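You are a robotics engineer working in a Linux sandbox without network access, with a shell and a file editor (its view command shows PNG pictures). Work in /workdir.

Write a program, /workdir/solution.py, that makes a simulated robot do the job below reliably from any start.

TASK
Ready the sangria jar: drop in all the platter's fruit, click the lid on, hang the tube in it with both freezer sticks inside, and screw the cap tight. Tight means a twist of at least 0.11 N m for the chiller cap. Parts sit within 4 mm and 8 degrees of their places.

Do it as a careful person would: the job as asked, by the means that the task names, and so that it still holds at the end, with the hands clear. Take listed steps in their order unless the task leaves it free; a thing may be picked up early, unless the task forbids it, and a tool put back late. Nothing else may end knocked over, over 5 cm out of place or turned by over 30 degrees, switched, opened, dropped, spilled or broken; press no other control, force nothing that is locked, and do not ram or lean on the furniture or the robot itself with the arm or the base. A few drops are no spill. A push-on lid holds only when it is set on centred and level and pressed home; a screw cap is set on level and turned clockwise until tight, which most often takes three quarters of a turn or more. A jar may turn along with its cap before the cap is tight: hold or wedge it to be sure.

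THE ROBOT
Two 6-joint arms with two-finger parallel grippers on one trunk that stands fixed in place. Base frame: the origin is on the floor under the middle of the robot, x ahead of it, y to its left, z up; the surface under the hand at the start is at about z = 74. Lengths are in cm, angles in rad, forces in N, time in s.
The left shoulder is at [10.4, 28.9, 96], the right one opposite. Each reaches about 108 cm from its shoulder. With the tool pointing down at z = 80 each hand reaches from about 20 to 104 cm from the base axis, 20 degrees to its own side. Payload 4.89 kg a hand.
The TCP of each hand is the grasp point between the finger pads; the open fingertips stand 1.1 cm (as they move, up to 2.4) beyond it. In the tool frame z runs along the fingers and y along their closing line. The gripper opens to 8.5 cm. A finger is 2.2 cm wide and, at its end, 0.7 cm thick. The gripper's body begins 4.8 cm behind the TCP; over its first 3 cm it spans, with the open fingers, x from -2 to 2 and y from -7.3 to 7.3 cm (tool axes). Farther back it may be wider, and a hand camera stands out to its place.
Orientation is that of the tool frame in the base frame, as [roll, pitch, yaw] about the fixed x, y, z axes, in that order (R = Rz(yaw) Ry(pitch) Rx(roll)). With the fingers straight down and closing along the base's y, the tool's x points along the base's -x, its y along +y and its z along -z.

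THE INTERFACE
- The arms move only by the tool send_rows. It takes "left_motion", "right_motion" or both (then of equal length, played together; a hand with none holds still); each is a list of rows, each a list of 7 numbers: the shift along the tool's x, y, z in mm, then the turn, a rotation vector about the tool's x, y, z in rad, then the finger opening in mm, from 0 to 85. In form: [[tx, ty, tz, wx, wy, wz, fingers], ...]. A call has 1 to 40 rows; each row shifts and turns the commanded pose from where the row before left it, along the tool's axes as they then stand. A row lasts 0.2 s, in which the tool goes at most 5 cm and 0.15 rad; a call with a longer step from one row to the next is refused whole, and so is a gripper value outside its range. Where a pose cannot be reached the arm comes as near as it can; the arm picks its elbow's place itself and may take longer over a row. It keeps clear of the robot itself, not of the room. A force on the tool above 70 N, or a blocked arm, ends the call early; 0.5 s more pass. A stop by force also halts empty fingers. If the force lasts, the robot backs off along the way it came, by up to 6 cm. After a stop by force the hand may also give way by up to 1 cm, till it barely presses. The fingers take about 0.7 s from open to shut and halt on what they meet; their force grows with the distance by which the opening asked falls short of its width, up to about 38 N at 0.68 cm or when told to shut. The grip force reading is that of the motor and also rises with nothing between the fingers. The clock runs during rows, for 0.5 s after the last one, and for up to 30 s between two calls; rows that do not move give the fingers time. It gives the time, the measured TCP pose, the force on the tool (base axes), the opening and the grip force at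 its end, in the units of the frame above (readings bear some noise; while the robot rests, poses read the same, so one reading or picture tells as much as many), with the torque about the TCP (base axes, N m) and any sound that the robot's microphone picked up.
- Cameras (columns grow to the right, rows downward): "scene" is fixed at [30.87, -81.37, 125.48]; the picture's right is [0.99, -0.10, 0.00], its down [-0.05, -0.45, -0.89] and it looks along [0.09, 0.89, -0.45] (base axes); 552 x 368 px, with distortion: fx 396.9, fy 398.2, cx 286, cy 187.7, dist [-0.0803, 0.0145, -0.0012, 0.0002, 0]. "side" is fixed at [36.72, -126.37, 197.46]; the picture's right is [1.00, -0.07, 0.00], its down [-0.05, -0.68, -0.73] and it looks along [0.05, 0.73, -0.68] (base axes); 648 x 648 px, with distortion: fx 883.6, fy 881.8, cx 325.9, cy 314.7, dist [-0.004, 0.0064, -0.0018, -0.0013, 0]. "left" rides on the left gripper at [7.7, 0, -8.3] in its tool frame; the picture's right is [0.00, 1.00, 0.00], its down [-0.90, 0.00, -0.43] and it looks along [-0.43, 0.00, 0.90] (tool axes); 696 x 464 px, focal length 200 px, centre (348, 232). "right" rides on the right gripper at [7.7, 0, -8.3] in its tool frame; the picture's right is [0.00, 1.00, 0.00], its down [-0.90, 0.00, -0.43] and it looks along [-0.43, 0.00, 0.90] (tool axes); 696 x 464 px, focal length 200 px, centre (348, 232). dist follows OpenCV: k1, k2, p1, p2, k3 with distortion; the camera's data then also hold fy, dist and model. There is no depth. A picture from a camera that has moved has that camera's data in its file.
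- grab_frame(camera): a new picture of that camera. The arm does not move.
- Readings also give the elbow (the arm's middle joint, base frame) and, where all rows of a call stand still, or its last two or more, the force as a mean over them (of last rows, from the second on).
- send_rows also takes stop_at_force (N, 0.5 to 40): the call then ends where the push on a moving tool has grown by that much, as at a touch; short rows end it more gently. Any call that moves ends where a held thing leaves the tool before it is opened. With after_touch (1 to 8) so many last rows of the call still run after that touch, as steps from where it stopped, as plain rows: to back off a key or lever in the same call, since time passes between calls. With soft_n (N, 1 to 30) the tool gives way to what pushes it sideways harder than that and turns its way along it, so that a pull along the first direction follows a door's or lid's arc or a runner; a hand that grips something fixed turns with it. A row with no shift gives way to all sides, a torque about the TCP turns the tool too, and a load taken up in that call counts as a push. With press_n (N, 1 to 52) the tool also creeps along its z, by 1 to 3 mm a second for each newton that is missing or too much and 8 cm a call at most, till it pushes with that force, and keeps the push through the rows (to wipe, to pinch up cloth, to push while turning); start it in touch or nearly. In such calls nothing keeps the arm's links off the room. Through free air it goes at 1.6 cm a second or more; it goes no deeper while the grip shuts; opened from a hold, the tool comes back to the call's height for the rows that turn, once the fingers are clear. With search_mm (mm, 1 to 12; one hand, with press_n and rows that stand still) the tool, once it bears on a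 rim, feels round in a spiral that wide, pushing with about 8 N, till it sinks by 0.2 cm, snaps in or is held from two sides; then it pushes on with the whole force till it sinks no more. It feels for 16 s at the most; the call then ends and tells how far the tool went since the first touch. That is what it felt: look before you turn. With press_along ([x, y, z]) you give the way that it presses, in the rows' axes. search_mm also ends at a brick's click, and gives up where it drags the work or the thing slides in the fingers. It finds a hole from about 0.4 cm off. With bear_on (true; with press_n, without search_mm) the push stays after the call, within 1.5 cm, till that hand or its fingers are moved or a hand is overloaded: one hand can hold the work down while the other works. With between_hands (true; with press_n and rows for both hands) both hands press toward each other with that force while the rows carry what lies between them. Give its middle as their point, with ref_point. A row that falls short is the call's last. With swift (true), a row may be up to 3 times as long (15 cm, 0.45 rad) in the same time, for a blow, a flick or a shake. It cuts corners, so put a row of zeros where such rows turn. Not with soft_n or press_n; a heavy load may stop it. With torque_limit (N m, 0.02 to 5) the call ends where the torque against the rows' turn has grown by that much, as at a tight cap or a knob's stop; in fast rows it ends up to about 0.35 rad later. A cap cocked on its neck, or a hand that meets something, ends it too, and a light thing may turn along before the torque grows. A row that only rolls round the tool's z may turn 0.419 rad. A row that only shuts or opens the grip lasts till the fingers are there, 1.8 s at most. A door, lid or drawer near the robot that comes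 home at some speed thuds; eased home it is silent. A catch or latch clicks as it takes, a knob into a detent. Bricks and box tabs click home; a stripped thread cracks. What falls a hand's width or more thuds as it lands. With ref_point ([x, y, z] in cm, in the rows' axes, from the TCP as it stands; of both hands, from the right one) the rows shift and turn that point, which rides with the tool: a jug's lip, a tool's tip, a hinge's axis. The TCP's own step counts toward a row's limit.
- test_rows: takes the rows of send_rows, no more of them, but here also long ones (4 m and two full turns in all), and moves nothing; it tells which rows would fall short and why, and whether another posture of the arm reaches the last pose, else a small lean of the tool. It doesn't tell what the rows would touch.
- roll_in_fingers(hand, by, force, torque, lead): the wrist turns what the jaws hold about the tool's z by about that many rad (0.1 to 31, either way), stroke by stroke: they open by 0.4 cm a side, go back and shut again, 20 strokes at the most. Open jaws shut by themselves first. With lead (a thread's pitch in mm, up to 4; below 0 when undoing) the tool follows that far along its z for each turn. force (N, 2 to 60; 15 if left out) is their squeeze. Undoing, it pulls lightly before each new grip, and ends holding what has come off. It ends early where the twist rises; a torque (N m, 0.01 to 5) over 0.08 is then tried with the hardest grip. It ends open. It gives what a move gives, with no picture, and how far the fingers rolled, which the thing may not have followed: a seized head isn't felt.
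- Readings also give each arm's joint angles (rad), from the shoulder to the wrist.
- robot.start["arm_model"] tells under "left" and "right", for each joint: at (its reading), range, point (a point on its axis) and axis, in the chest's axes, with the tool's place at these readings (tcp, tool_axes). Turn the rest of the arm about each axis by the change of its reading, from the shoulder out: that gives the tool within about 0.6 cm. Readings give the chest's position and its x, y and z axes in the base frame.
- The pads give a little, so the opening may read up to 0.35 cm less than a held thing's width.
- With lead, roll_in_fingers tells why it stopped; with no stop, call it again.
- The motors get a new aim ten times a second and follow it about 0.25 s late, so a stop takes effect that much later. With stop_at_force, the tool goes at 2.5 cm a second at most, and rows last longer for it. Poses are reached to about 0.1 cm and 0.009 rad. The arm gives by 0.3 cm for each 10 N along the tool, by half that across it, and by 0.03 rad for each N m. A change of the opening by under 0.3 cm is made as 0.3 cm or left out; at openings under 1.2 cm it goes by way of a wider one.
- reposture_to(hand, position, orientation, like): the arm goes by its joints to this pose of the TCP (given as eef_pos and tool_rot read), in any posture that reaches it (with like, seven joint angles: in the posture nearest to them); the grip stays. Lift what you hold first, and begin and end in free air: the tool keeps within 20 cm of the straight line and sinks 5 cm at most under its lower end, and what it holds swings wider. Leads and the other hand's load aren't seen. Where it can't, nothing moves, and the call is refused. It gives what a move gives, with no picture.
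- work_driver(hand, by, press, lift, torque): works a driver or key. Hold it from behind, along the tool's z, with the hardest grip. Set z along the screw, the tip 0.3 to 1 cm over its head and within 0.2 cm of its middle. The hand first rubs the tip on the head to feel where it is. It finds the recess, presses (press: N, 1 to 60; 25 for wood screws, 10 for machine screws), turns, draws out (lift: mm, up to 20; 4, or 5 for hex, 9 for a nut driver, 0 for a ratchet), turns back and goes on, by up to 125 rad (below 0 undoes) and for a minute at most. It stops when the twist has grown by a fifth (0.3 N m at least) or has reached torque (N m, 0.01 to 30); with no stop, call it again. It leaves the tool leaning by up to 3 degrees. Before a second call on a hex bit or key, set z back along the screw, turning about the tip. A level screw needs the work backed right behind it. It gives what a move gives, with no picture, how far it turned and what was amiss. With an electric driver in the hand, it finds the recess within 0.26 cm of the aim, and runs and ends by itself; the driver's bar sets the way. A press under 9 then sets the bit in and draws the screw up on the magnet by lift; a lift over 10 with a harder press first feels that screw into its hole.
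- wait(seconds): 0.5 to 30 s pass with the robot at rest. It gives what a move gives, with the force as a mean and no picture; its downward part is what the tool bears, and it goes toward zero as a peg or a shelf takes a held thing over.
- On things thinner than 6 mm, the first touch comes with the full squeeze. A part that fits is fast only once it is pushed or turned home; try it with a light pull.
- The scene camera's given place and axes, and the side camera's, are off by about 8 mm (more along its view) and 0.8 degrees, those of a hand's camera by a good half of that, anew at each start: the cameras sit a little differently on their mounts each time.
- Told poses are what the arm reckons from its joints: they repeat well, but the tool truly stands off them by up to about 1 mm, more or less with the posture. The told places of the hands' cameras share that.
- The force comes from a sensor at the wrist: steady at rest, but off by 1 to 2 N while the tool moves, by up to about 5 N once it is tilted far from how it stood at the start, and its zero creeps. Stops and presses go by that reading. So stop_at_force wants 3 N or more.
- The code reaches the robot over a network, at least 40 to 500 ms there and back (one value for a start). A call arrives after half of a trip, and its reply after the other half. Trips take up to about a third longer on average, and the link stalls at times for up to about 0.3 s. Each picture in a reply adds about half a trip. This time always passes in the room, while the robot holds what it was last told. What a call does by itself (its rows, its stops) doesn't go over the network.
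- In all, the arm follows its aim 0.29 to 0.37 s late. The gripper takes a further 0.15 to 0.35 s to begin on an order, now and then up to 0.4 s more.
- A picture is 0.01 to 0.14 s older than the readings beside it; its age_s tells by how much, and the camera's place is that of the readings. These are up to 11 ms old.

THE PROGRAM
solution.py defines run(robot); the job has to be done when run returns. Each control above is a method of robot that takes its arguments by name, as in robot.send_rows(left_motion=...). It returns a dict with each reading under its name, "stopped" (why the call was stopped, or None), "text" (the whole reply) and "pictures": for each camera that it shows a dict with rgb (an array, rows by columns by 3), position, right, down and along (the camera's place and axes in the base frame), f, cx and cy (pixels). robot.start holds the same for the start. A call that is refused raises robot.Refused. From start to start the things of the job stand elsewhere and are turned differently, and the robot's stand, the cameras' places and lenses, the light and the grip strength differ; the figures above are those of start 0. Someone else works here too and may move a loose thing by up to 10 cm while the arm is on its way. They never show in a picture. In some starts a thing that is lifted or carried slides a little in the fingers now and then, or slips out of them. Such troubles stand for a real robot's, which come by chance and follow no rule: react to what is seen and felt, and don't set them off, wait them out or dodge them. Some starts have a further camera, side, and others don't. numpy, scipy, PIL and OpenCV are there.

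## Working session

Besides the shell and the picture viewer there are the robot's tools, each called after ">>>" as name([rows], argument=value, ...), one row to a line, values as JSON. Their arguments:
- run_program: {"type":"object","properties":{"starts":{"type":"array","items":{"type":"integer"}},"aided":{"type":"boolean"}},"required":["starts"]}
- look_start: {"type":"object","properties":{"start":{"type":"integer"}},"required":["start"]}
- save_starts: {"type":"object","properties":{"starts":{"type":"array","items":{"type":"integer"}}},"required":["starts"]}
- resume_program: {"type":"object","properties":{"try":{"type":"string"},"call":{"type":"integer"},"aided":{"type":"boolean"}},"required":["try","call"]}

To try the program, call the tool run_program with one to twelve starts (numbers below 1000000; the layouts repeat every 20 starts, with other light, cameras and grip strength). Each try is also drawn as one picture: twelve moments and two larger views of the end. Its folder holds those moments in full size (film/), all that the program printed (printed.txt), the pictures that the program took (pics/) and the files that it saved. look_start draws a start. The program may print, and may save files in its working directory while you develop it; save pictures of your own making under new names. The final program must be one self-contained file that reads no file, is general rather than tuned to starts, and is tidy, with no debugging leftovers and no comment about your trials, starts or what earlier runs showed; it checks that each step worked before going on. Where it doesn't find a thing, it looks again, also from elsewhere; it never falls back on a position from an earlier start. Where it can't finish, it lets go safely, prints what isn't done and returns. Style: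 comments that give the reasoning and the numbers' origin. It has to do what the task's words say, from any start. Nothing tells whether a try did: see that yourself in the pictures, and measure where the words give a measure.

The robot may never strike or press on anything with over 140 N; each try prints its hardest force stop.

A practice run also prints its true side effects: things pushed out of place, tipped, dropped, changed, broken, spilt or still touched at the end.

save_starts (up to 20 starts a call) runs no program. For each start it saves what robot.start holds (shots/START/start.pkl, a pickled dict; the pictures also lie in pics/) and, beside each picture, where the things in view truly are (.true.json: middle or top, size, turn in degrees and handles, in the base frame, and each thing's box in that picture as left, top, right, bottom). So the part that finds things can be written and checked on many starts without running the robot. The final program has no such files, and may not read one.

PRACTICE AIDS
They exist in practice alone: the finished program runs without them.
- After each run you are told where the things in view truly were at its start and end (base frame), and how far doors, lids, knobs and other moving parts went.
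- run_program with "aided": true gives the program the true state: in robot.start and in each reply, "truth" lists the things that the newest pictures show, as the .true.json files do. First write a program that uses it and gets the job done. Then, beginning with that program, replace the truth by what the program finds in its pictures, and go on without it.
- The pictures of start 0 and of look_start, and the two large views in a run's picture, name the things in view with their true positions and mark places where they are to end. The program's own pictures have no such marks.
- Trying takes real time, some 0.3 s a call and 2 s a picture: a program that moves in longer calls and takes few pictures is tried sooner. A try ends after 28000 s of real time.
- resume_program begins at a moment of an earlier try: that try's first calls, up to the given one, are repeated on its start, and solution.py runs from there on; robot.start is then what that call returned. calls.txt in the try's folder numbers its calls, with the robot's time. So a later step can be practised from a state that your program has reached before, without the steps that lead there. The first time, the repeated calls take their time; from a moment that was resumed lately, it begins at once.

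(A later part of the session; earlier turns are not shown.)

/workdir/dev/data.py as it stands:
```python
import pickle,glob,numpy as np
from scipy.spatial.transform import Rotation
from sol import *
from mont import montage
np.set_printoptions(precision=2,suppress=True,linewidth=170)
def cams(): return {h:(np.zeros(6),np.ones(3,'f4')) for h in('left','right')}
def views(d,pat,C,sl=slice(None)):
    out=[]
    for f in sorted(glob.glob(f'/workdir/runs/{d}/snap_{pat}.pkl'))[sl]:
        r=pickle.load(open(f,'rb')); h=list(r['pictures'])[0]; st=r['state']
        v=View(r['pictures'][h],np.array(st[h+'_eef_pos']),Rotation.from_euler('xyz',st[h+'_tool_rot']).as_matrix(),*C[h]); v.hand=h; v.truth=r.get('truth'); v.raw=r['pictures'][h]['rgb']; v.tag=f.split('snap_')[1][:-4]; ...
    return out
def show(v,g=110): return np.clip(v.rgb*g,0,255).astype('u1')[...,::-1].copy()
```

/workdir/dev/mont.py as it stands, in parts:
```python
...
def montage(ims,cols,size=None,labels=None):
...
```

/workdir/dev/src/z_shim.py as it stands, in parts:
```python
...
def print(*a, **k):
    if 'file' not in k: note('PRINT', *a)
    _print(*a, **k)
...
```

```bash
cd /workdir/dev; cat src/d_job.py
```

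```text
# ------------------------------------------------------------------------------------- the job

# The least score of all views together at which a thing counts as found.
FOUND = {JAR: 0.55, LID: 0.65, TUBE: 0.72, STICK: 0.65, CAP: 0.65, FRUIT: 0.6}
# TCP x, y and yaw from which the left hand sees its half of the table; the right one mirrors it.
LOOKOUTS = ((44, 32, 0.0), (66, 28, 0.0), (68, 2, 0.0), (55, 12, -0.9), (44, 0, 0.0))


class Job:
    def __init__(self, robot):
        self.left, self.right = Arm(robot, "left"), Arm(robot, "right")
        self.arm = None     # the arm at work; the other one is parked
        self.jar = self.leaflet = self.platter = None
        self.lid_on = False
        self.loose = []     # parts and fruit on the table
        self.foreign = []   # fruit-like things that are not the platter's

    # Looking

    def use(self, arm):
        if arm is not self.arm:
            self.park(self.left if arm is self.right else self.right)
            self.arm = arm

    @staticmethod
    def park(arm):
        arm.rise()
        arm.move(np.array([36.0, 38.0 * arm.sign, 112.0]), 0.0, 0.0)

    def sweep(self, arm, shift=0.0):
        """Pictures of the arm's half of the table; a shift gives other points of view."""
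        self.use(arm)
        views = []
        for x, y, yaw in LOOKOUTS:
            arm.travel(np.array([x - shift, (y + shift) * arm.sign, SURVEY]),
                       (yaw + shift / 20) * arm.sign)
            views.append(arm.look())
        return views

    def find(self, views, kind, count, z=TABLE, window=WORK_AREA):
        found = search(views, kind, z, window, count + 1, leaflet=self.leaflet) #dev
        note('find', kind.name, *[f for f in found if f[0] > .3]) #dev
        found = search(views, kind, z, window, count, leaflet=self.leaflet)
        return [Thing(kind, foot) for score, foot in found if score > FOUND[kind]]

    def find_parts(self, views):
        return [part for kind, count in PARTS.items() for part in self.find(views, kind, count)]

    def find_fruit(self, views, window=WORK_AREA):
        """Fruit outside the jar, but for what was never the platter's."""
        return [piece for piece in self.find(views, FRUIT, 24, window=window)
                if apart(piece.foot, self.jar.foot) > JAR.radius
                and all(apart(piece.foot, other.foot) > 5 for other in self.foreign)]

    def prepare(self, arm):
        """Calibrate the arm's camera; gives its pictures of the table."""
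        for shift in (0.0, 4.0, -4.0):
            views = self.sweep(arm, shift)
            jar = self.find(views, JAR, 1)
            if not jar:
                continue
            self.jar = jar = jar[0]
            self.leaflet = self.leaflet or find_leaflet(views, jar.foot[0] + JAR.radius)
            marks = [jar] + self.find_parts(views)
            # Close views from all round, of the high rim and the low parts, fix the mount.
            close = []
            for roll in (-1.9, -0.6, 0.6, 1.9):
                arm.travel(at_height(jar.foot, TRAVEL - 2), arm.plane(jar.foot) + roll)
                close.append(arm.look())
            jar_stayed = sum(bool(locate(view, jar, 2.0)) for view in close) >= 3
            if jar_stayed and calibrate(views + close, marks, arm.mount) >= 16:
                # The table is grey: its colour round the things is the camera's colour cast.
                spots = np.concatenate([thing.foot + 6 * around(24) for thing in marks])
                tint = np.median(np.concatenate([view.sample(view.rgb, spots)[view.shows(spots)]
                                                 for view in views]), axis=0)
                arm.tint[:] = tint / tint.mean()
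                return views
        raise Trouble(f"the {arm.side} camera could not be calibrated")

    def survey(self):
        views = self.prepare(self.right) + self.prepare(self.left)
        self.leaflet = find_leaflet(views, self.jar.foot[0] + JAR.radius) or self.leaflet
        self.loose = self.find_parts(views)
        # The platter is where most fruit-like things lie together.
        fruit = self.find_fruit(views)
        if not fruit:
            raise Trouble("no fruit is to be seen")
        group = max(([b for b in fruit if apart(a.foot, b.foot) < 25] for a in fruit), key=len)
        self.foreign = [piece for piece in fruit if piece not in group]
        self.platter = np.mean([piece.foot for piece in group], axis=0)
        self.loose += self.fruit_on_platter()

    def fruit_on_platter(self):
        """Seen from straight above, the platter does not mirror the window."""
        self.use(self.left)
        views = []
        for offset in ([1, 0, 0], [7, -4, 0], [7, 5, 0]):
            self.arm.travel(at_height(self.platter + offset, TRAVEL + 3))
            views.append(self.arm.look())
        return self.find_fruit(views, square(self.platter, 18))

    def of_kind(self, kind):
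        return [thing for thing in self.loose if thing.kind is kind]

    def hunt(self, kind, count, shift):
        """Search the whole table anew for things of a kind, with the other hand too if need be."""
        views = []
        found = on_platter = self.fruit_on_platter() if kind is FRUIT else []
        for arm in (self.arm, self.left if self.arm is self.right else self.right):
            if len(found) >= count:
                break
            views += self.sweep(arm, shift)
            if kind is FRUIT:
                found = on_platter + [piece for piece in self.find_fruit(views)
                                      if all(apart(piece.foot, p.foot) > 4 for p in on_platter)]
            else:
                found = self.find(views, kind, count)
        self.loose = [thing for thing in self.loose if thing.kind is not kind] + found

    def jar_top(self):
        """What shows of the jar's mouth: its rim, or later the lid."""
        return Thing(LID, at_height(self.jar.foot, TABLE + LID.seat)) if self.lid_on else self.jar

    def inspect_jar(self, z=TRAVEL):
        """Look straight down on the jar, following it if it was moved; gives the picture."""
        arm = self.arm
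        for attempt in range(5):
            # Heading across the arm, the TCP can stand beside the jar without reaching farther.
            yaw = arm.plane(self.jar.foot) + 1.2 * arm.sign
            arm.travel(at_height(self.jar.foot + 7 * heading(yaw), z), yaw)
            view, top = arm.look(), self.jar_top()
            found = locate(view, top)
            if found:
                self.jar = Thing(JAR, at_height(found.foot, TABLE))
                return view
            found = self.find(self.sweep(arm, 3.0 * (attempt % 3)), top.kind, 1, top.foot[2])
            if found:
                self.jar = Thing(JAR, at_height(found[0].foot, TABLE))
        raise Trouble("the jar is not to be seen")

    def jar_below(self):
        """Whether the jar is still where it was, seen past the fingers."""
        found = locate(self.arm.look(), self.jar_top(), rows=CLOSE_ROWS, least=0.35)
        return bool(found) and apart(found.foot, self.jar.foot) < 0.35

    def follow(self, view, thing, span=1.5, rows=CLEAR_ROWS):
        found = locate(view, thing, span, rows)
        if not found:
            raise Trouble(f"the {thing.kind.name} is not where it was")
        return found

    # Picking up and carrying

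    def choose_arm(self, thing):
        """The arm with the shorter reach to thing and jar; the one at work keeps a close case."""
        return min((self.left, self.right),
                   key=lambda arm: max(apart(thing.foot, arm.base), apart(self.jar.foot, arm.base))
                   - (8 if arm is self.arm else 0))

    def plan_grip(self, thing, opening):
        """The yaw and pitch that keep the hand clear of everything else."""
        kind = thing.kind
        tcp = at_height(thing.foot, thing.foot[2] + kind.grip)
        hand = hand_points(opening / 10)
        others = [other for other in [self.jar] + self.loose
                  if other is not thing and apart(other.foot, tcp) < 30]
        best = None
        for yaw in self.arm.plane(tcp) + np.arange(-WRIST, WRIST + 0.01, 0.1):
            points = hand @ attitude(yaw).T + tcp
            gap = min([clearance(points, other) for other in others]
                      + [self.leaflet.clearance(points) if self.leaflet else 1.5, 1.5])
            cost = -gap + 0.1 * abs(yaw)
            if kind is FRUIT:  # a chunk sits best across its least width
                cost += np.ptp(thing.outline @ heading(yaw + np.pi / 2)[:2])
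            if best is None or cost < best[0]:
                best = cost, gap, yaw
        note('grip plan', kind.name, best) #dev
        if best[1] < 0.2:
            raise Trouble(f"there is no room to grip the {kind.name}")
        return best[2], 0.0

    def pick(self, thing):
        kind = thing.kind
        self.use(self.choose_arm(thing))
        arm = self.arm
        arm.opening = opening = 10 * kind.width + 18
        arm.travel(at_height(thing.foot + [4, 0, 0], TRAVEL))
        found = self.follow(arm.look(), thing, 2.0)
        thing.foot, thing.outline = found.foot, found.outline
        yaw, pitch = self.plan_grip(thing, opening)
        arm.move(at_height(thing.foot, TRAVEL - 2), yaw, pitch)
        # Look again just over it: this is sharper, and it may have been moved meanwhile.
        if arm.lower(thing.foot + UP * (kind.grip + 6)):
            raise Trouble(f"the hand met something over the {kind.name}")
        found = self.follow(arm.look(), thing, 1.0, CLOSE_ROWS)
        if kind is not FRUIT:
            thing.foot = found.foot
        if arm.lower(thing.foot + UP * kind.grip):
            raise Trouble(f"the hand met something at the {kind.name}")
        if kind is FRUIT:
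            self.grip_gently()
        else:
            thing.foot = self.follow(arm.look(), thing, 0.8, CLOSE_ROWS).foot
            arm.grip(0)
            if abs(arm.width - kind.width) > 0.45:
                raise Trouble(f"the fingers missed the {kind.name}")
        arm.hold(thing)
        arm.held.foot[1] = 0.0  # the fingers centre it
        self.loose.remove(thing)
        arm.rise(self.carry_height())

    def grip_gently(self):
        """Close by the gripper's least steps until the fruit is felt; a berry bursts near 20 N."""
        arm = self.arm
        for opening in range(32, 16, -3):
            arm.grip(opening)
            arm.settle()  # the motor's force also shows while the fingers move
            if arm.squeeze > 1.5:
                return
        raise Trouble("the fingers missed the fruit")

    def carry_height(self):
        return max(TRAVEL, TABLE + 23.5 + self.arm.held.kind.grip)

    def aim(self, z):
        """Bring the held part upright over the middle of the jar, its foot at height z."""
        arm = self.arm
        view = self.inspect_jar(self.carry_height())
        # It may have slid along the pads or swung between them.
        x, y, along = arm.rotation.T
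        still = np.zeros(3)
        load, share = fit(view, arm.load(), [[*0.3 * x, *still], [*0.3 * y, *still],
                                             [*0.3 * along, *still], [*still, *0.03 * y]],
                          reaches=(8, 5, 3, 2, 2))
        note('in hand', load.kind.name, share, arm.rotation.T @ (load.foot - arm.position) - arm.held.foot, np.degrees(arm.rotation.T @ load.axis - arm.held.axis)) #dev
        if share < 0.4:
            raise Trouble(f"the {load.kind.name} sits badly in the fingers")
        arm.hold(load)
        pitch = arm.pitch + np.arcsin(load.axis @ heading(arm.yaw))
        tcp = at_height(self.jar.foot, z) - attitude(arm.yaw, pitch) @ arm.held.foot
        arm.move(at_height(tcp, arm.position[2]), pitch=pitch)
        arm.move(tcp, pitch=pitch, within=0.03)

    def insert(self, start, end, allowed):
        """Lower the held part into the jar, its foot from start toward end (over the table).

        It is in if it gets below allowed; else it has met a rim, and is aimed anew.
        """
        arm = self.arm
        kind = arm.held.kind
        for _ in range(4):
            self.aim(TABLE + start)
            if kind is LID or self.jar_below():  # the lid hides the jar
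                touched = arm.lower(arm.position + UP * (end - start), step=0.4)
                height = arm.load().foot[2] - TABLE
                note('insert', kind.name, touched, height, arm.reply[arm.side + '_wrist_force']) #dev
                if height < allowed and (touched or kind is STICK):
                    return
            arm.rise(self.carry_height())
        raise Trouble(f"the {kind.name} does not go in")

    # The steps

    def drop_in(self, piece, number):
        arm = self.arm
        self.pick(piece)
        arm = self.arm
        for _ in range(3):
            self.inspect_jar()
            if arm.squeeze < 0.5:
                arm.held = None
                raise Trouble("the fruit slipped out of the fingers")
            # Each piece falls a little off the middle, so no tower grows up to the tube's end.
            yaw = arm.yaw - arm.sign * 0.8 * (number % 4)
            spot = self.jar.foot + 1.2 * (-1) ** (number + number // 4) * heading(yaw)
            arm.move(at_height(spot, TABLE + JAR.height + 5.5), yaw)
            # The fingertips dip 2 cm into the mouth, so nothing can bounce off the rim.
            if not arm.lower(at_height(spot, TABLE + JAR.height + 0.4)) and self.jar_below():
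                arm.release(8)
                arm.rise()
                return
        raise Trouble("the jar's mouth was missed")

    def fill(self):
        missing = len(self.of_kind(FRUIT))
        for attempt in range(6):
            try:
                while self.of_kind(FRUIT):
                    piece = min(self.of_kind(FRUIT), key=lambda p: apart(p.foot, self.jar.foot))
                    self.drop_in(piece, missing)
                    missing -= 1
            except Trouble as trouble:
                self.recover(trouble)
            self.hunt(FRUIT, missing, 3.0 * (attempt % 3))
            if not self.of_kind(FRUIT):
                return
        raise Trouble("fruit is left outside the jar")

    def press(self, force):
        """Push down with the held part; gives the sound, and takes the push off again."""
        arm = self.arm
        arm.send([np.zeros(6)] * 8, press_n=force)
        heard, pressed = str(arm.reply.get("heard")), arm.load().foot[2]
        self.unload(force)
        return heard, pressed

    def unload(self, force):
        # The arm gives by 0.04 cm for each newton; left so, it would sink on letting go.
        self.arm.send([[0, 0, -0.1 * force, 0, 0, 0]] * 4)

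    def put_lid(self):
        self.insert(LID.seat + 2.2, LID.seat - 0.5, LID.seat + 0.8)
        heard, height = self.press(35)
        note('lid press', heard, height) #dev
        self.arm.release()
        self.lid_on = True
        self.inspect_jar()

    def hang_tube(self):
        self.insert(21.2, TUBE.seat - 0.6, TUBE.seat + 0.4)
        self.arm.release()
        self.inspect_jar()

    def put_stick(self):
        self.insert(22.6, 19.2, 19.6)
        self.arm.release(10)
        self.inspect_jar()

    def put_cap(self):
        self.insert(22.6, CAP.seat - 0.3, CAP.seat + 1.4)
        arm = self.arm
        z = arm.position[2]
        arm.release()
        for stroke in range(6):
            arm.move(at_height(self.jar.foot, z), arm.plane(self.jar.foot) + 2.0, 0.0, within=0.03)
            arm.grip(0)
            stopped = arm.send([[0, 0, 0, 0, 0, 0.1]] * 40, press_n=10, torque_limit=0.2)
            note('stroke', stopped, arm.position, arm.yaw, arm.reply[arm.side + '_moment'], arm.reply[arm.side + '_wrist_force']) #dev
            z = arm.position[2]
            self.unload(10)
            arm.release()
            if stopped:
                break
        self.inspect_jar()

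    def recover(self, trouble):
        print("trying again:", trouble)
        arm = self.arm
        if not arm.held:
            arm.grip(max(arm.opening, arm.width * 10 + 15))
        arm.rise()

    def install(self, kind, put):
        for attempt in range(5):
            try:
                if attempt or not self.of_kind(kind):
                    self.hunt(kind, max(1, len(self.of_kind(kind))), 3.0 * (attempt % 3))
                if not self.of_kind(kind):
                    raise Trouble(f"the {kind.name} is not to be seen")
                self.pick(min(self.of_kind(kind), key=lambda t: apart(t.foot, self.arm.base)))
                put()
                return
            except Trouble as trouble:
                self.recover(trouble)
        raise Trouble(f"the {kind.name} could not be put in")


def run(robot):
    job = Job(robot)
    job.survey()
    job.fill()
    job.install(LID, job.put_lid)
    job.install(TUBE, job.hang_tube)
    job.install(STICK, job.put_stick)
    job.install(STICK, job.put_stick)
    job.install(CAP, job.put_cap)
    job.park(job.arm)
```

```bash
cd /workdir; for s in 15 16 17 18; do echo == $s; grep -v "  > \|locate" runs/016_start$s/log.txt | cut -c1-220; done
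```

```text
== 15
18 find jar (0.92 [44.3  -5.35 74.  ]) (0.47 [75.05 -2.2  74.  ])
18 leaflet 1.00 Leaflet(middle=array([ 61.8, -20.2]), angle=np.float64(0.1399999999999998))
18 find lid (1.00 [ 30.5  -11.95  74.  ]) (0.33 [34.4 23.  74. ])
18 find tube (1.00 [ 48.35 -33.7   74.  ]) (0.45 [ 33.8 -12.7  74. ])
18 find freezer stick (1.00 [ 42.35 -15.85  74.  ]) (1.00 [ 45.65 -25.75  74.  ]) (0.47 [47.45 24.5  74.  ])
18 find cap (1.00 [ 38.3 -37.9  74. ]) (0.32 [47.9 11.9 74. ])
38 calibrated [ 0.04 -0.22  0.12] [0.12 0.54 0.04] [7 7 5 7 8 4] [0.18 0.32] 38
59 find jar (0.81 [44.15 -4.75 74.  ]) (0.35 [42.05 -3.7  74.  ])
59 find lid (1.00 [ 30.5 -10.9  74. ]) (0.33 [ 28.25 -10.75  74.  ])
59 find tube (0.99 [ 48.2 -32.5  74. ]) (0.51 [30.95 -3.55 74.  ])
59 find freezer stick (1.00 [ 45.65 -24.85  74.  ]) (0.93 [ 42.35 -14.65  74.  ]) (0.33 [40.25 18.5  74.  ])
59 find cap (0.50 [ 38.   -36.55  74.  ]) (0.33 [26.   22.55 74.  ])
81 calibrated [ 0.28 -0.18 -0.88] [-0.17  0.24 -0.46] [6 6 3 4 8] [0.21 1.88] 22
81 leaflet 1.00 Leaflet(middle=array([ 61.65, -20.2 ]), angle=np.float64(0.1399999999999998))
81 find lid (1.00 [ 30.35 -11.8   74.  ])
81 find tube (1.00 [ 48.2 -33.4  74. ]) (0.41 [78.5  51.05 74.  ])
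81 find freezer stick (1.00 [ 45.65 -25.6   74.  ]) (0.97 [ 42.35 -15.55  74.  ]) (0.35 [47.3  24.35 74.  ])
81 find cap (1.00 [ 38.15 -37.45  74.  ])
81 find fruit (1.00 [39.35 15.8  74.  ]) (1.00 [46.85 21.35 74.  ]) (1.00 [33.8 29.6 74. ]) (1.00 [47.45 28.85 74.  ]) (1.00 [32.6 16.4 74. ]) (1.00 [39.95 22.1  74.  ]) (0.94 [33.05 23.75 74.  ]) (0.91 [40.7  29.45 74. 
100 find fruit (1.00 [46.62 21.35 74.  ]) (1.00 [47.22 28.85 74.  ]) (1.00 [33.87 29.45 74.  ]) (1.00 [39.27 15.8  74.  ]) (1.00 [32.67 16.55 74.  ]) (1.00 [39.87 22.25 74.  ]) (0.95 [40.62 29.3  74.  ]) (0.85 [33.12 23.
105 grip plan lid (-1.50 1.50 -0.01)
131 DROP lid from [ 30.41 -11.73  97.61] (jar lid [30.4, -11.1, 75.6] moved 0.63 tilt 0 yaw -165.00 [74.0, 77.2])
140 grip plan tube (-1.50 1.50 -0.02)
164 DROP tube from [ 47.09 -25.48 108.75] (chiller tube [53.3, -24.5, 75.9] moved 6.29 tilt 87 yaw -72.00 [73.1, 78.7])
169 grip plan freezer stick (-1.50 1.50 -0.03)
196 DROP freezer stick from [ 45.04 -17.53 103.06] (freezer stick [44.9, -15.5, 76.4] moved 2.04 tilt 0 yaw -98.00 [74.0, 78.8])
201 grip plan freezer stick (-0.24 0.38 1.41)
214 DROP fail freezer stick the hand met something at the freezer stick
222 grip plan cap (-1.50 1.50 -0.00)
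248 DROP cap from [ 38.19 -37.46 100.89] (chiller cap [38.6, -39.0, 75.4] moved 1.59 tilt 0 yaw 93.00 [74.0, 76.9])
256 grip plan fruit (1.70 1.50 -0.46)
286 DROP fruit from [ 45.91  13.49 101.92] (orange chunk [47.6, 12.8, 75.5] moved 1.83 tilt 90 yaw 151.00 [73.5, 77.5])
292 grip plan fruit (1.45 1.50 0.42)
323 DROP fruit from [47.39 28.95 99.37] (small strawberry [47.3, 28.8, 75.9] moved 0.17 tilt 0 yaw 52.00 [74.5, 77.3])
328 grip plan fruit (1.61 1.45 -1.25)
363 DROP fruit from [ 36.08  21.82 102.03] (apple chunk [33.4, 23.5, 75.7] moved 3.17 tilt 0 yaw 76.00 [74.5, 77.0])
== 16
19 find jar (0.94 [52.55  0.95 74.  ]) (0.42 [40.7  10.85 74.  ])
19 leaflet 0.95 Leaflet(middle=array([64.65, -6.7 ]), angle=np.float64(0.019999999999999907))
19 find lid (1.00 [ 37.4 -18.1  74. ]) (0.33 [34.1  24.65 74.  ])
19 find tube (1.00 [30.35 -6.55 74.  ]) (0.62 [38.15 18.8  74.  ])
19 find freezer stick (1.00 [ 33.2  -29.35  74.  ]) (1.00 [ 28.25 -31.    74.  ]) (0.43 [46.55 27.8  74.  ])
19 find cap (0.99 [ 48.8  -25.45  74.  ]) (0.54 [36.5  26.75 74.  ])
41 calibrated [-0.48 -0.01 -0.18] [ 0.34 -0.03 -0.09] [6 5 5 4 2 7] [0.2  0.45] 29
64 find jar (0.95 [52.4  1.4 74. ]) (0.37 [26.9 19.7 74. ])
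64 find lid (1.00 [ 37.1  -17.95  74.  ]) (0.34 [ 39.2  -17.05  74.  ])
64 find tube (0.99 [30.05 -6.25 74.  ]) (0.55 [38.  23.6 74. ])
64 find freezer stick (1.00 [ 33.05 -29.35  74.  ]) (0.61 [ 28.85 -29.95  74.  ]) (0.48 [ 27.65 -31.9   74.  ])
64 find cap (0.96 [ 48.5  -25.45  74.  ]) (0.44 [35.9  21.35 74.  ])
86 calibrated [-0.6  -0.42  0.14] [-0.    0.07  0.24] [8 5 5 1 4] [0.16 0.31] 23
86 leaflet 0.94 Leaflet(middle=array([64.8, -7. ]), angle=np.float64(0.019999999999999907))
86 find lid (1.00 [ 37.55 -18.1   74.  ])
86 find tube (1.00 [30.5 -6.4 74. ]) (0.59 [38.9  23.75 74.  ])
86 find freezer stick (1.00 [ 33.5 -29.5  74. ]) (1.00 [ 28.55 -31.15  74.  ]) (0.33 [47.   27.35 74.  ])
86 find cap (0.98 [ 48.95 -25.45  74.  ]) (0.46 [36.95 27.05 74.  ])
86 find fruit (1.00 [46.7 24.2 74. ]) (1.00 [46.7 31.7 74. ]) (1.00 [33.05 18.35 74.  ]) (1.00 [39.95 24.35 74.  ]) (1.00 [33.5  31.25 74.  ]) (0.96 [39.8 17.3 74. ]) (0.78 [33.2  24.65 74.  ]) (0.70 [39.65 31.1  74.  ])
106 find fruit (1.00 [46.69 24.1  74.  ]) (1.00 [39.79 17.95 74.  ]) (1.00 [46.69 31.75 74.  ]) (1.00 [33.34 31.3  74.  ]) (1.00 [33.04 18.55 74.  ]) (1.00 [39.79 24.55 74.  ]) (0.92 [40.09 31.6  74.  ]) (0.88 [32.89 25.
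111 grip plan lid (-1.50 1.50 0.02)
138 DROP lid from [ 37.57 -18.11  97.95] (jar lid [37.9, -18.6, 75.6] moved 0.59 tilt 0 yaw -160.00 [74.0, 77.2])
144 grip plan tube (-1.50 1.50 -0.05)
168 DROP tube from [ 30.48  -6.42 106.8 ] (chiller tube [30.6, -6.6, 79.3] moved 0.22 tilt 0 yaw -149.00 [74.0, 84.6])
177 grip plan freezer stick (-1.50 1.50 -0.05)
205 DROP freezer stick from [ 37.57 -22.72 103.06] (freezer stick [28.6, -31.3, 76.4] moved 12.42 tilt 0 yaw -73.00 [74.0, 78.8])
211 grip plan freezer stick (-1.50 1.50 -0.04)
225 DROP fail freezer stick the fingers missed the freezer stick
232 grip plan cap (-1.50 1.50 -0.04)
261 DROP cap from [ 49.97 -17.65 101.96] (chiller cap [36.1, -52.4, 76.6] moved 37.42 tilt 90 yaw 65.00 [73.3, 79.8])
270 grip plan fruit (1.57 1.50 -1.10)
307 DROP fruit from [ 48.67  16.52 102.04] (orange chunk [45.3, 14.5, 75.8] moved 3.93 tilt 90 yaw -97.00 [73.8, 77.8])
312 grip plan fruit (1.59 1.50 0.82)
348 DROP fruit from [ 44.54  11.75 102.  ] (orange chunk [45.3, 14.5, 75.8] moved 2.86 tilt 90 yaw -97.00 [73.8, 77.8])
354 grip plan fruit (1.36 1.50 -0.01)
386 DROP fruit from [46.71 31.85 97.36] (small strawberry [46.5, 34.3, 76.0] moved 2.46 tilt 89 yaw 8.00 [73.8, 78.1])
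== 17
23 find jar (0.77 [38.9  9.5 74. ]) (0.38 [65.75 -0.7  74.  ])
23 leaflet 1.00 Leaflet(middle=array([63.15,  9.2 ]), angle=np.float64(0.03999999999999987))
23 find lid (0.98 [35.15 -7.45 74.  ])
23 find tube (0.99 [ 40.85 -18.85  74.  ]) (0.48 [41.15 17.9  74.  ])
23 find freezer stick (0.99 [53.75 -8.05 74.  ]) (0.98 [47.9  -6.85 74.  ])
23 find cap (0.98 [ 54.5  -21.85  74.  ]) (0.54 [45.8  27.05 74.  ])
48 calibrated [-0.49  0.61  0.72] [-0.15  0.04  0.19] [6 6 5 6 8 6] [0.26 0.41] 36
76 find jar (0.87 [39.05  9.35 74.  ]) (0.33 [38.6 25.7 74. ])
76 find lid (0.89 [35.3 -7.6 74. ]) (0.30 [33.5 37.4 74. ])
76 find tube (0.99 [ 40.85 -18.7   74.  ]) (0.41 [38.  -2.8 74. ])
76 find freezer stick (1.00 [54.2 -8.2 74. ]) (0.95 [48.2  -7.15 74.  ])
76 find cap (0.95 [ 54.8  -22.15  74.  ]) (0.38 [36.05 33.8  74.  ])
102 calibrated [-0.1   0.18  0.17] [0.03 0.56 0.23] [7 5 2 7 8 4] [0.18 0.28] 33
102 leaflet 1.00 Leaflet(middle=array([63.45,  9.2 ]), angle=np.float64(0.019999999999999907))
102 find lid (0.95 [35.6  -6.85 74.  ]) (0.32 [33.5  38.15 74.  ])
102 find tube (1.00 [ 41.15 -18.1   74.  ]) (0.42 [34.7 33.2 74. ])
102 find freezer stick (1.00 [54.2  -7.45 74.  ]) (0.97 [48.35 -6.25 74.  ])
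102 find cap (0.98 [ 54.8  -20.95  74.  ]) (0.41 [36.95 39.65 74.  ])
102 find fruit (1.00 [ 55.4 -47.8  74. ]) (1.00 [33.65 44.6  74.  ]) (1.00 [47.   43.55 74.  ]) (1.00 [39.35 36.95 74.  ]) (0.99 [38.6  31.25 74.  ]) (0.99 [45.8 36.8 74. ]) (0.99 [32.15 31.25 74.  ]) (0.98 [32.75 38.9  
126 find fruit (1.00 [46.34 36.23 74.  ]) (1.00 [33.59 44.63 74.  ]) (1.00 [38.84 30.83 74.  ]) (1.00 [46.94 43.88 74.  ]) (1.00 [32.09 31.88 74.  ]) (1.00 [39.44 37.28 74.  ]) (0.93 [40.34 44.33 74.  ]) (0.93 [32.69 38.
131 grip plan lid (-1.50 1.50 0.02)
165 DROP lid from [ 37.29   0.58 102.08] (jar lid [34.3, -1.2, 75.6] moved 3.47 tilt 0 yaw 80.00 [74.0, 77.2])
176 grip plan tube (-1.50 1.50 -0.03)
206 DROP tube from [ 40.48 -10.09 108.75] (chiller tube [43.0, 0.8, 75.9] moved 11.18 tilt 87 yaw 114.00 [73.4, 78.4])
214 grip plan freezer stick (-1.50 1.50 -0.03)
224 DROP fail freezer stick the freezer stick is not where it was
232 DROP fail freezer stick the freezer stick is not where it was
238 grip plan cap (-1.50 1.50 0.04)
272 DROP cap from [ 51.13 -13.96 101.98] (chiller cap [51.9, -15.2, 75.4] moved 1.46 tilt 0 yaw 63.00 [74.0, 76.9])
282 grip plan fruit (1.61 1.50 -0.19)
320 DROP fruit from [ 46.21  36.35 100.47] (orange chunk [46.6, 33.2, 75.8] moved 3.17 tilt 90 yaw 148.00 [74.3, 77.4])
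327 grip plan fruit (1.55 1.50 -1.18)
370 DROP fruit from [ 34.76  36.79 101.99] (apple chunk [33.0, 38.7, 75.7] moved 2.60 tilt 0 yaw 75.00 [74.5, 77.0])
377 grip plan fruit (1.63 1.45 0.48)
392 DROP fail fruit the hand met something at the fruit
== 18
21 find jar (0.90 [51.05  3.5  74.  ]) (0.45 [53.6  2.  74. ])
21 leaflet 1.00 Leaflet(middle=array([ 64.35, -10.75]), angle=np.float64(-1.1102230246251565e-16))
21 find lid (0.99 [33.65 -8.5  74.  ])
21 find tube (1.00 [33.2   9.35 74.  ]) (0.48 [49.55 18.95 74.  ])
21 find freezer stick (1.00 [ 59.9 -21.1  74. ]) (0.99 [ 46.55 -18.1   74.  ]) (0.34 [44.9  23.75 74.  ])
21 find cap (0.95 [ 30.5 -23.8  74. ]) (0.33 [50.45 28.1  74.  ])
42 calibrated [ 0.29  0.2  -0.13] [-0.23 -0.15  0.27] [7 7 5 6 7 5] [0.22 0.46] 37
66 find jar (0.92 [51.05  3.95 74.  ]) (0.35 [59.9   6.05 74.  ])
66 find lid (1.00 [33.95 -8.35 74.  ])
66 find tube (1.00 [33.5   9.65 74.  ]) (0.45 [ 62.45 -15.1   74.  ])
66 find freezer stick (1.00 [ 60.2 -21.1  74. ]) (1.00 [ 46.85 -17.8   74.  ]) (0.32 [47.   23.45 74.  ])
66 find cap (1.00 [ 30.8 -23.8  74. ]) (0.39 [42.5 19.1 74. ])
89 calibrated [ 0.21 -0.48 -0.34] [-0.04  0.46  0.5 ] [9 6 6 4 5 3] [0.16 0.5 ] 33
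89 leaflet 0.99 Leaflet(middle=array([ 64.35, -10.6 ]), angle=np.float64(-1.1102230246251565e-16))
89 find lid (0.99 [33.65 -8.2  74.  ])
89 find tube (1.00 [33.2   9.65 74.  ]) (0.41 [ 64.25 -26.8   74.  ])
89 find freezer stick (1.00 [ 59.9 -21.1  74. ]) (1.00 [ 46.4 -17.8  74. ])
89 find cap (0.97 [ 30.35 -23.65  74.  ])
89 find fruit (1.00 [53.3 26.6 74. ]) (1.00 [54.05 33.95 74.  ]) (1.00 [40.25 34.85 74.  ]) (1.00 [46.55 27.35 74.  ]) (1.00 [39.2  21.65 74.  ]) (0.98 [39.8 29.  74. ]) (0.97 [47.15 34.55 74.  ]) (0.88 [46.1 21.5 74. ])
110 find fruit (1.00 [53.31 26.59 74.  ]) (1.00 [40.56 34.84 74.  ]) (1.00 [45.96 21.04 74.  ]) (1.00 [53.91 34.09 74.  ]) (1.00 [39.21 22.09 74.  ]) (1.00 [46.41 27.64 74.  ]) (0.95 [47.31 34.54 74.  ]) (0.95 [39.66 28.
116 grip plan lid (-1.50 1.50 -0.02)
146 DROP lid from [ 40.19  -3.65 101.99] (jar lid [39.7, -3.2, 75.6] moved 0.66 tilt 0 yaw 130.00 [74.0, 77.2])
152 grip plan tube (-1.50 1.50 -0.04)
176 DROP tube from [ 33.23   9.6  107.15] (chiller tube [38.5, 10.5, 75.9] moved 5.35 tilt 87 yaw 90.00 [73.3, 78.5])
186 grip plan freezer stick (-1.50 1.50 0.03)
213 DROP freezer stick from [ 59.85 -21.11 103.05] (freezer stick [59.7, -21.0, 76.4] moved 0.19 tilt 0 yaw 17.00 [74.0, 78.8])
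219 grip plan freezer stick (-1.50 1.50 0.04)
246 DROP freezer stick from [ 46.4  -17.87 101.73] (freezer stick [59.7, -21.0, 76.4] moved 13.66 tilt 0 yaw 17.00 [74.0, 78.8])
252 grip plan cap (-1.50 1.50 -0.03)
282 DROP cap from [ 35.29 -17.44 102.  ] (chiller cap [35.5, -17.3, 75.4] moved 0.25 tilt 0 yaw 55.00 [74.0, 76.9])
291 grip plan fruit (1.67 1.50 -0.03)
326 DROP fruit from [53.28 26.63 98.54] (orange chunk [55.2, 25.1, 75.8] moved 2.46 tilt 90 yaw -89.00 [74.3, 77.4])
332 grip plan fruit (1.71 1.49 -1.20)
368 DROP fruit from [40.5  34.77 94.35] (orange chunk [40.9, 33.3, 75.7] moved 1.52 tilt 0 yaw -123.00 [74.5, 77.0])
374 grip plan fruit (1.58 1.50 0.73)
410 DROP fruit from [ 48.19  13.31 101.99] (orange chunk [53.8, 11.7, 75.2] moved 5.83 tilt 180 yaw -56.00 [74.0, 76.5])
```

View /workdir/start0/pics/000_side.png

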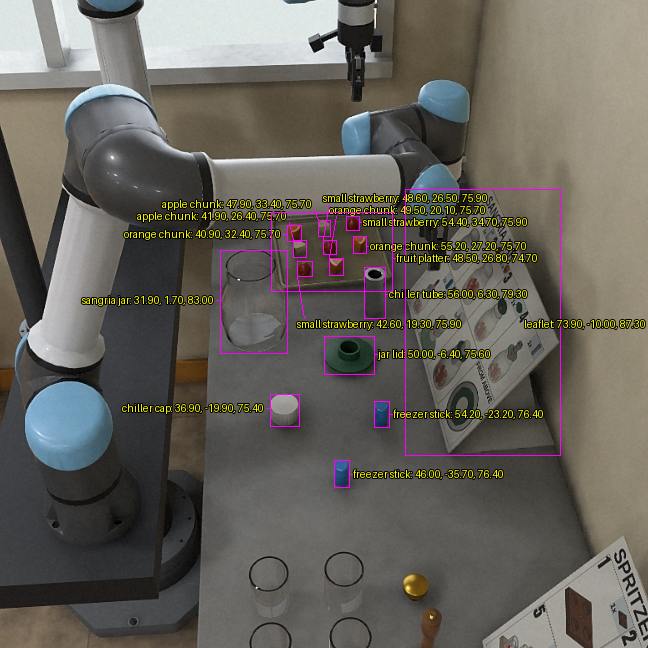

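```bash
cd /workdir; ls runs/016_start15 | head -80 | tr '\n' ' '; echo; ls runs/016_start15/*.png runs/016_start15/film | head -30 | tr '\n' ' '; cat dev/mont.py; grep -n "stroke\|put_cap" runs/015_start14/log.txt | cut -c1-200 | tail -32; nproc
```

```text
calls.txt film film.png log.txt pics printed.txt snap_000_sweep.pkl snap_001_sweep.pkl snap_002_sweep.pkl snap_003_sweep.pkl snap_004_sweep.pkl snap_005_prepare.pkl snap_006_prepare.pkl snap_007_prepare.pkl snap_008_prepare.pkl snap_009_sweep.pkl snap_010_sweep.pkl snap_011_sweep.pkl snap_012_sweep.pkl snap_013_sweep.pkl snap_014_prepare.pkl snap_015_prepare.pkl snap_016_prepare.pkl snap_017_prepare.pkl snap_018_fruit_on_platter.pkl snap_019_fruit_on_platter.pkl snap_020_fruit_on_platter.pkl snap_021_pick.pkl snap_022_pick.pkl snap_023_pick.pkl snap_024_run.pkl snap_025_above.pkl snap_026_pick.pkl snap_027_pick.pkl snap_028_pick.pkl snap_029_run.pkl snap_030_above.pkl snap_031_pick.pkl snap_032_pick.pkl snap_033_pick.pkl snap_034_run.pkl snap_035_above.pkl snap_036_pick.pkl snap_037_pick.pkl snap_038_pick.pkl snap_039_pick.pkl snap_040_pick.pkl snap_041_run.pkl snap_042_above.pkl snap_043_pick.pkl snap_044_pick.pkl snap_045_run.pkl snap_046_above.pkl snap_047_pick.pkl snap_048_pick.pkl snap_049_run.pkl snap_050_above.pkl snap_051_pick.pkl snap_052_pick.pkl snap_053_run.pkl snap_054_above.pkl snap_055_sweep.pkl snap_056_sweep.pkl snap_057_sweep.pkl snap_058_sweep.pkl snap_059_sweep.pkl snap_060_sweep.pkl snap_061_sweep.pkl snap_062_sweep.pkl snap_063_sweep.pkl snap_064_sweep.pkl solution.py 
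runs/016_start15/film.png  runs/016_start15/film: 00_0s.png 01_25s.png 02_49s.png 03_76s.png 04_104s.png 05_127s.png 06_161s.png 07_192s.png 08_230s.png 09_282s.png 10_358s.png 11_404s.png import cv2,numpy as np
def montage(ims,cols,size=None,labels=None):
    if size is None: size=(ims[0].shape[1],ims[0].shape[0])
    out=[]
    for i,im in enumerate(ims):
        im=cv2.resize(im,size,interpolation=cv2.INTER_AREA if size[0]<im.shape[1] else cv2.INTER_CUBIC).copy()
        if im.ndim==2: im=cv2.cvtColor(im,cv2.COLOR_GRAY2BGR)
        if labels: cv2.putText(im,str(labels[i]),(4,16),0,0.55,(0,255,255),2)
        out.append(im)
    while len(out)%cols: out.append(np.zeros_like(out[0]))
    return np.vstack([np.hstack(out[i:i+cols]) for i in range(0,len(out),cols)])
511:660   > #415 put_cap.release.grip l [49.25, 13.29, 97.4] [3.138, -0.003, -2.255] w 6.64 0.00 F [0.8, -0.3, -0.3] M 0.01  
512:662   > #416 install.put_cap.move l [49.31, 13.32, 97.38] [3.136, -0.003, -1.458] w 6.64 0.10 F [0.1, 0.6, -0.2] M 0.02  
513:664   > #417 install.put_cap.grip l [49.3, 13.29, 97.4] [3.136, -0.002, -1.459] w 5.28 33.10 F [-2.5, 1.0, 0.2] M 0.01  
514:673   > #418 run.install.put_cap l [49.28, 13.31, 97.16] [3.138, 0.002, 0.832] w 5.28 32.90 F [-1.7, 0.5, 10.3] M 0.05  
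515:673 stroke None [49.28 13.31 97.16] -2.31 [0.03, 0.08, 0.05] [-1.7, 0.5, 10.3]
516:674   > #419 install.put_cap.unload l [49.28, 13.31, 97.16] [3.138, 0.002, 0.832] w 5.28 32.80 F [0.3, -0.2, 0.4] M 0.05  
517:676   > #420 put_cap.release.grip l [49.28, 13.3, 97.16] [3.138, 0.002, 0.824] w 6.80 0.00 F [0.3, 0.0, 0.1] M 0.03  
518:683   > #421 install.put_cap.move l [49.38, 13.32, 97.22] [3.137, 0.003, -1.448] w 6.80 0.00 F [0.5, 0.1, 0.5] M 0.00  
519:684   > #422 install.put_cap.move l [49.29, 13.38, 97.1] [-3.14, -0.002, -1.459] w 6.80 0.10 F [0.1, 0.3, 1.0] M 0.02  
520:685   > #423 install.put_cap.move l [49.24, 13.28, 97.22] [-3.14, -0.002, -1.459] w 6.80 0.20 F [0.5, 0.5, 0.5] M 0.01  
521:686   > #424 install.put_cap.grip l [49.28, 13.25, 97.23] [3.141, -0.002, -1.459] w 5.19 32.30 F [0.9, 0.5, 0.1] M 0.00  
522:695   > #425 run.install.put_cap l [49.35, 13.31, 96.99] [3.141, -0.001, 0.826] w 5.19 33.20 F [0.0, 3.7, 8.5] M 0.03  
523:695 stroke None [49.35 13.31 96.99] -2.32 [0.0, 0.16, 0.03] [0.0, 3.7, 8.5]
524:697   > #426 install.put_cap.unload l [49.35, 13.29, 97.0] [3.141, -0.004, 0.824] w 5.19 32.60 F [0.9, 3.0, 0.2] M 0.01  
525:698   > #427 put_cap.release.grip l [49.34, 13.29, 97.0] [3.141, -0.004, 0.824] w 6.71 0.00 F [0.1, 0.5, -0.4] M 0.00  
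526:705   > #428 install.put_cap.move l [49.31, 13.27, 97.01] [3.141, 0.002, -1.454] w 6.71 0.00 F [-0.2, 0.1, 0.2] M 0.01  
527:706   > #429 install.put_cap.move l [49.3, 13.27, 97.01] [3.14, 0.002, -1.461] w 6.71 0.00 F [-0.1, 0.2, 0.3] M 0.00  
528:707   > #430 install.put_cap.move l [49.32, 13.35, 96.94] [-3.136, -0.002, -1.452] w 6.71 0.00 F [0.7, 0.3, 0.2] M 0.01  
529:709   > #431 install.put_cap.grip l [49.3, 13.34, 96.95] [-3.136, -0.004, -1.452] w 5.24 32.20 F [0.6, 0.6, 0.1] M 0.00  
530:718   > #432 run.install.put_cap l [49.26, 13.29, 96.69] [3.14, 0.006, 0.825] w 5.19 32.30 F [-1.4, -1.7, 10.0] M 0.03  
531:718 stroke None [49.26 13.29 96.69] -2.32 [0.13, 0.4, 0.03] [-1.4, -1.7, 10.0]
532:719   > #433 install.put_cap.unload l [49.26, 13.31, 96.7] [3.14, 0.006, 0.825] w 5.19 32.00 F [-0.5, -2.3, 0.7] M 0.01  
533:720   > #434 put_cap.release.grip l [49.31, 13.37, 96.68] [3.14, 0.006, 0.825] w 6.71 0.00 F [1.0, 0.4, 0.7] M 0.01  
534:727   > #435 install.put_cap.move l [49.3, 13.36, 96.7] [-3.14, 0.004, -1.457] w 6.71 0.00 F [1.6, 0.3, 0.3] M 0.01  
535:728   > #436 install.put_cap.move l [49.35, 13.33, 96.71] [-3.136, -0.007, -1.459] w 6.71 0.00 F [0.8, -0.1, -0.5] M 0.00  
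536:729   > #437 install.put_cap.move l [49.33, 13.33, 96.7] [-3.14, 0.004, -1.459] w 6.71 0.00 F [0.7, 0.0, 0.0] M 0.02  
537:731   > #438 install.put_cap.grip l [49.29, 13.32, 96.72] [-3.14, 0.004, -1.459] w 5.28 32.70 F [0.6, 0.1, 0.2] M 0.01  
538:734   > #439 run.install.put_cap l [49.34, 13.33, 96.65] [-3.141, 0.006, -2.185] w 5.28 32.40 F [-0.4, 1.2, 0.7] M -0.22  STOP stopped in row 9 (left hand): the torque grew by the amount asked; th
539:734 stroke stopped in row 9 (left hand): the torque grew by the amount asked; the commanded pose is now the measured one [49.34 13.33 96.65] 0.96 [-0.06, 0.08, -0.22] [-0.4, 1.2, 0.7]
540:735   > #440 install.put_cap.unload l [49.33, 13.35, 96.71] [3.141, 0.005, -2.178] w 5.28 32.10 F [0.4, 0.9, -9.9] M 0.01  
541:737   > #441 put_cap.release.grip l [49.3, 13.36, 96.72] [3.141, 0.005, -2.178] w 6.80 0.00 F [1.2, 0.4, 0.0] M 0.00  
720:    job.install(CAP, job.put_cap)
2
```

```bash
cd /workdir; grep -n "press\|insert\|in hand\|put_lid\|hang_tube\|put_stick" runs/015_start14/log.txt | grep -v "pic" | cut -c1-230 | head -50; ls runs/015_start14 | grep snap | tail -32 | tr '\n' ' '; grep -h "heard\|click\|thud\|snap" runs/01[2-6]*/log.txt | grep -o "\['[^]]*\]\|a [a-z]* *\(click\|thud\|snap\)[a-z ]*" | sort | uniq -c
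```

```text
380:491 in hand lid 0.84 [ 0.03  0.   -0.07] [-0.29  0.    0.  ]
381:492   > #299 insert.aim.move l [49.26, 13.22, 101.88] [3.138, 0.012, -2.253] w 4.31 32.70 F [0.9, -0.2, -0.5] M 0.02  
382:494   > #300 insert.aim.move l [49.16, 13.18, 97.12] [3.142, 0.003, -2.253] w 4.31 32.40 F [0.6, -0.2, -0.3] M 0.02  
383:495   > #301 insert.aim.move l [49.29, 13.16, 97.09] [3.14, 0.012, -2.251] w 4.31 33.30 F [0.1, 0.1, -0.2] M 0.03  
384:496   > #302 insert.aim.move l [49.22, 13.26, 97.08] [-3.142, 0.003, -2.253] w 4.31 33.10 F [0.6, 0.3, -0.7] M 0.02  
385:498   > #303 put_lid.insert.lower l [49.24, 13.29, 95.11] [-3.142, 0.003, -2.253] w 4.31 32.90 F [-0.2, 0.3, 1.4] M 0.01  STOP stopped in row 7 (left hand): the force on the tool changed by as much as was asked; the commanded 
386:498 insert lid True 17.41 [-0.2, 0.3, 1.4]
387:500   > #304 install.put_lid.press l [49.28, 13.26, 94.75] [-3.14, 0.003, -2.248] w 4.31 32.60 F [-4.9, 2.6, 34.3] M 0.15 snap 
388:501   > #305 put_lid.press.unload l [49.27, 13.26, 94.76] [-3.14, 0.002, -2.252] w 4.31 32.50 F [1.3, -0.7, 1.3] M 0.18  
389:501 lid press snap 91.05
390:503   > #306 put_lid.release.grip l [49.27, 13.26, 94.76] [3.141, 0.002, -2.252] w 5.81 0.00 F [0.9, -0.4, 0.9] M 0.02  
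412:531 in hand tube 1.00 [ 0.05  0.04 -0.01] [-0.28  0.    0.  ]
413:532   > #327 insert.aim.move r [49.1, 13.4, 108.77] [-3.136, 0.009, 2.65] w 4.11 32.10 F [0.2, -0.5, -1.6] M 0.02  
414:533   > #328 insert.aim.move r [49.17, 13.31, 106.66] [3.138, 0.007, 2.648] w 4.11 32.60 F [0.0, -0.3, -1.5] M 0.00  
415:534   > #329 insert.aim.move r [49.03, 13.36, 106.53] [3.138, 0.007, 2.65] w 4.11 32.90 F [0.2, -0.5, -1.3] M 0.01  
416:535   > #330 insert.aim.move r [49.16, 13.41, 106.6] [-3.136, -0.002, 2.648] w 4.11 31.90 F [0.0, -0.4, -1.3] M 0.01  
419:543   > #333 hang_tube.insert.lower r [49.2, 13.37, 96.6] [3.14, -0.002, 2.648] w 4.11 32.80 F [0.0, 0.1, -0.3] M 0.02  STOP stopped in row 27 (right hand): the force on the tool changed by as much as was asked; the commanded 
420:543 insert tube True 11.22 [0.0, 0.1, -0.3]
421:544   > #334 hang_tube.release.grip r [49.2, 13.37, 96.59] [3.14, -0.002, 2.648] w 5.63 0.10 F [-0.1, 0.1, -0.6] M 0.02  
442:572 in hand freezer stick 0.82 [-0.03  0.05  0.07] [-0.48  0.    0.  ]
443:574   > #354 insert.aim.move r [49.15, 13.34, 103.04] [-3.142, 0.012, 2.649] w 2.40 32.80 F [0.1, -0.3, -1.4] M 0.00  
444:575   > #355 insert.aim.move r [49.06, 13.33, 102.31] [-3.14, 0.012, 2.649] w 2.40 33.20 F [0.0, -0.3, -1.2] M 0.01  
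445:576   > #356 insert.aim.move r [49.08, 13.32, 102.31] [-3.142, 0.012, 2.649] w 2.40 32.80 F [-0.2, -0.3, -1.1] M 0.01  
448:580   > #359 put_stick.insert.lower r [49.15, 13.31, 98.9] [-3.142, 0.012, 2.649] w 2.40 32.80 F [-0.2, -0.3, -0.7] M 0.02  
449:580 insert freezer stick False 19.19 [-0.2, -0.3, -0.7]
450:581   > #360 put_stick.release.grip r [49.15, 13.3, 98.9] [-3.142, 0.012, 2.649] w 3.43 0.10 F [-0.1, -0.3, -0.4] M 0.02  
472:612 in hand freezer stick 0.74 [-0.01  0.04 -0.  ] [-0.09  0.   -0.  ]
473:613   > #381 insert.aim.move l [49.36, 13.36, 103.05] [3.138, -0.004, -2.257] w 2.35 33.20 F [1.0, 0.7, -0.1] M 0.00  
474:614   > #382 insert.aim.move l [49.43, 13.31, 102.21] [3.138, -0.004, -2.257] w 2.35 32.20 F [0.3, 0.0, 0.8] M 0.03  
475:615   > #383 insert.aim.move l [49.34, 13.38, 102.19] [-3.136, -0.002, -2.257] w 2.35 32.70 F [0.2, 0.0, 1.4] M 0.02  
476:616   > #384 insert.aim.move l [49.42, 13.32, 102.23] [3.138, -0.003, -2.257] w 2.35 33.00 F [0.6, -0.5, 0.6] M 0.02  
479:620   > #387 put_stick.insert.lower l [49.41, 13.27, 98.75] [-3.138, -0.002, -2.257] w 2.35 33.20 F [0.2, -0.3, 0.2] M 0.02  
480:620 insert freezer stick False 19.16 [0.2, -0.3, 0.2]
481:621   > #388 put_stick.release.grip l [49.41, 13.27, 98.76] [-3.138, -0.002, -2.257] w 3.37 0.10 F [0.3, 0.0, 0.6] M 0.02  
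502:651 in hand cap 0.49 [-0.07  0.02  0.02] [ 0.45  0.   -0.  ]
503:652   > #408 insert.aim.move l [49.32, 13.23, 102.04] [3.142, 0.002, -2.255] w 5.13 31.80 F [1.0, 1.0, 0.3] M 0.02  
504:653   > #409 insert.aim.move l [49.39, 13.33, 99.99] [3.142, 0.0, -2.255] w 5.13 31.90 F [0.5, -0.3, 0.1] M 0.04  
505:654   > #410 insert.aim.move l [49.34, 13.23, 99.97] [3.142, 0.0, -2.255] w 5.13 31.70 F [0.4, -0.1, -0.2] M 0.03  
506:655   > #411 insert.aim.move l [49.24, 13.27, 99.99] [3.142, 0.0, -2.255] w 5.13 31.20 F [0.5, -0.2, 0.1] M 0.02  
509:659   > #414 put_cap.insert.lower l [49.25, 13.3, 97.39] [3.142, 0.002, -2.255] w 5.13 31.40 F [1.3, 0.5, 0.7] M 0.02  STOP stopped in row 9 (left hand): the force on the tool changed by as much as was asked; the commanded pos
510:659 insert cap True 19.99 [1.3, 0.5, 0.7]
snap_127_sweep.pkl snap_128_sweep.pkl snap_129_sweep.pkl snap_130_sweep.pkl snap_131_sweep.pkl snap_132_sweep.pkl snap_133_sweep.pkl snap_134_sweep.pkl snap_135_sweep.pkl snap_136_sweep.pkl snap_137_sweep.pkl snap_138_sweep.pkl snap_139_sweep.pkl snap_140_sweep.pkl snap_141_sweep.pkl snap_142_sweep.pkl snap_143_sweep.pkl snap_144_sweep.pkl snap_145_sweep.pkl snap_146_sweep.pkl snap_147_sweep.pkl snap_148_sweep.pkl snap_149_sweep.pkl snap_150_sweep.pkl snap_151_sweep.pkl snap_152_sweep.pkl snap_153_sweep.pkl snap_154_sweep.pkl snap_155_sweep.pkl snap_156_sweep.pkl snap_157_sweep.pkl snap_158_sweep.pkl 
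```

```bash
cd /workdir; ls runs/015_start14 | grep snap | sed -n 85,128p | tr '\n' ' '; cd dev; cat > t8.py <<'E'
from data import *
C=cams()
vs=views('015_start14','*inspect_jar',C)
print([v.tag for v in vs])
vs=vs[8:20]
ims=[v.raw[60:400,170:530,::-1] for v in vs]
cv2.imwrite('a.png',montage(ims,4,labels=[v.tag for v in vs]))
E
python t8.py
```

```text
snap_084_pick.pkl snap_085_pick.pkl snap_086_pick.pkl snap_087_inspect_jar.pkl snap_088_jar_below.pkl snap_089_inspect_jar.pkl snap_090_sweep.pkl snap_091_sweep.pkl snap_092_sweep.pkl snap_093_sweep.pkl snap_094_sweep.pkl snap_095_inspect_jar.pkl snap_096_sweep.pkl snap_097_sweep.pkl snap_098_sweep.pkl snap_099_sweep.pkl snap_100_sweep.pkl snap_101_inspect_jar.pkl snap_102_sweep.pkl snap_103_sweep.pkl snap_104_sweep.pkl snap_105_sweep.pkl snap_106_sweep.pkl snap_107_inspect_jar.pkl snap_108_sweep.pkl snap_109_sweep.pkl snap_110_sweep.pkl snap_111_sweep.pkl snap_112_sweep.pkl snap_113_inspect_jar.pkl snap_114_sweep.pkl snap_115_sweep.pkl snap_116_sweep.pkl snap_117_sweep.pkl snap_118_sweep.pkl snap_119_sweep.pkl snap_120_sweep.pkl snap_121_sweep.pkl snap_122_sweep.pkl snap_123_sweep.pkl snap_124_sweep.pkl snap_125_sweep.pkl snap_126_sweep.pkl snap_127_sweep.pkl ['028_inspect_jar', '032_inspect_jar', '036_inspect_jar', '040_inspect_jar', '044_inspect_jar', '048_inspect_jar', '052_inspect_jar', '056_inspect_jar', '064_inspect_jar', '065_inspect_jar', '069_inspect_jar', '071_inspect_jar', '075_inspect_jar', '077_inspect_jar', '081_inspect_jar', '083_inspect_jar', '087_inspect_jar', '089_inspect_jar', '095_inspect_jar', '101_inspect_jar', '107_inspect_jar', '113_inspect_jar']
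```

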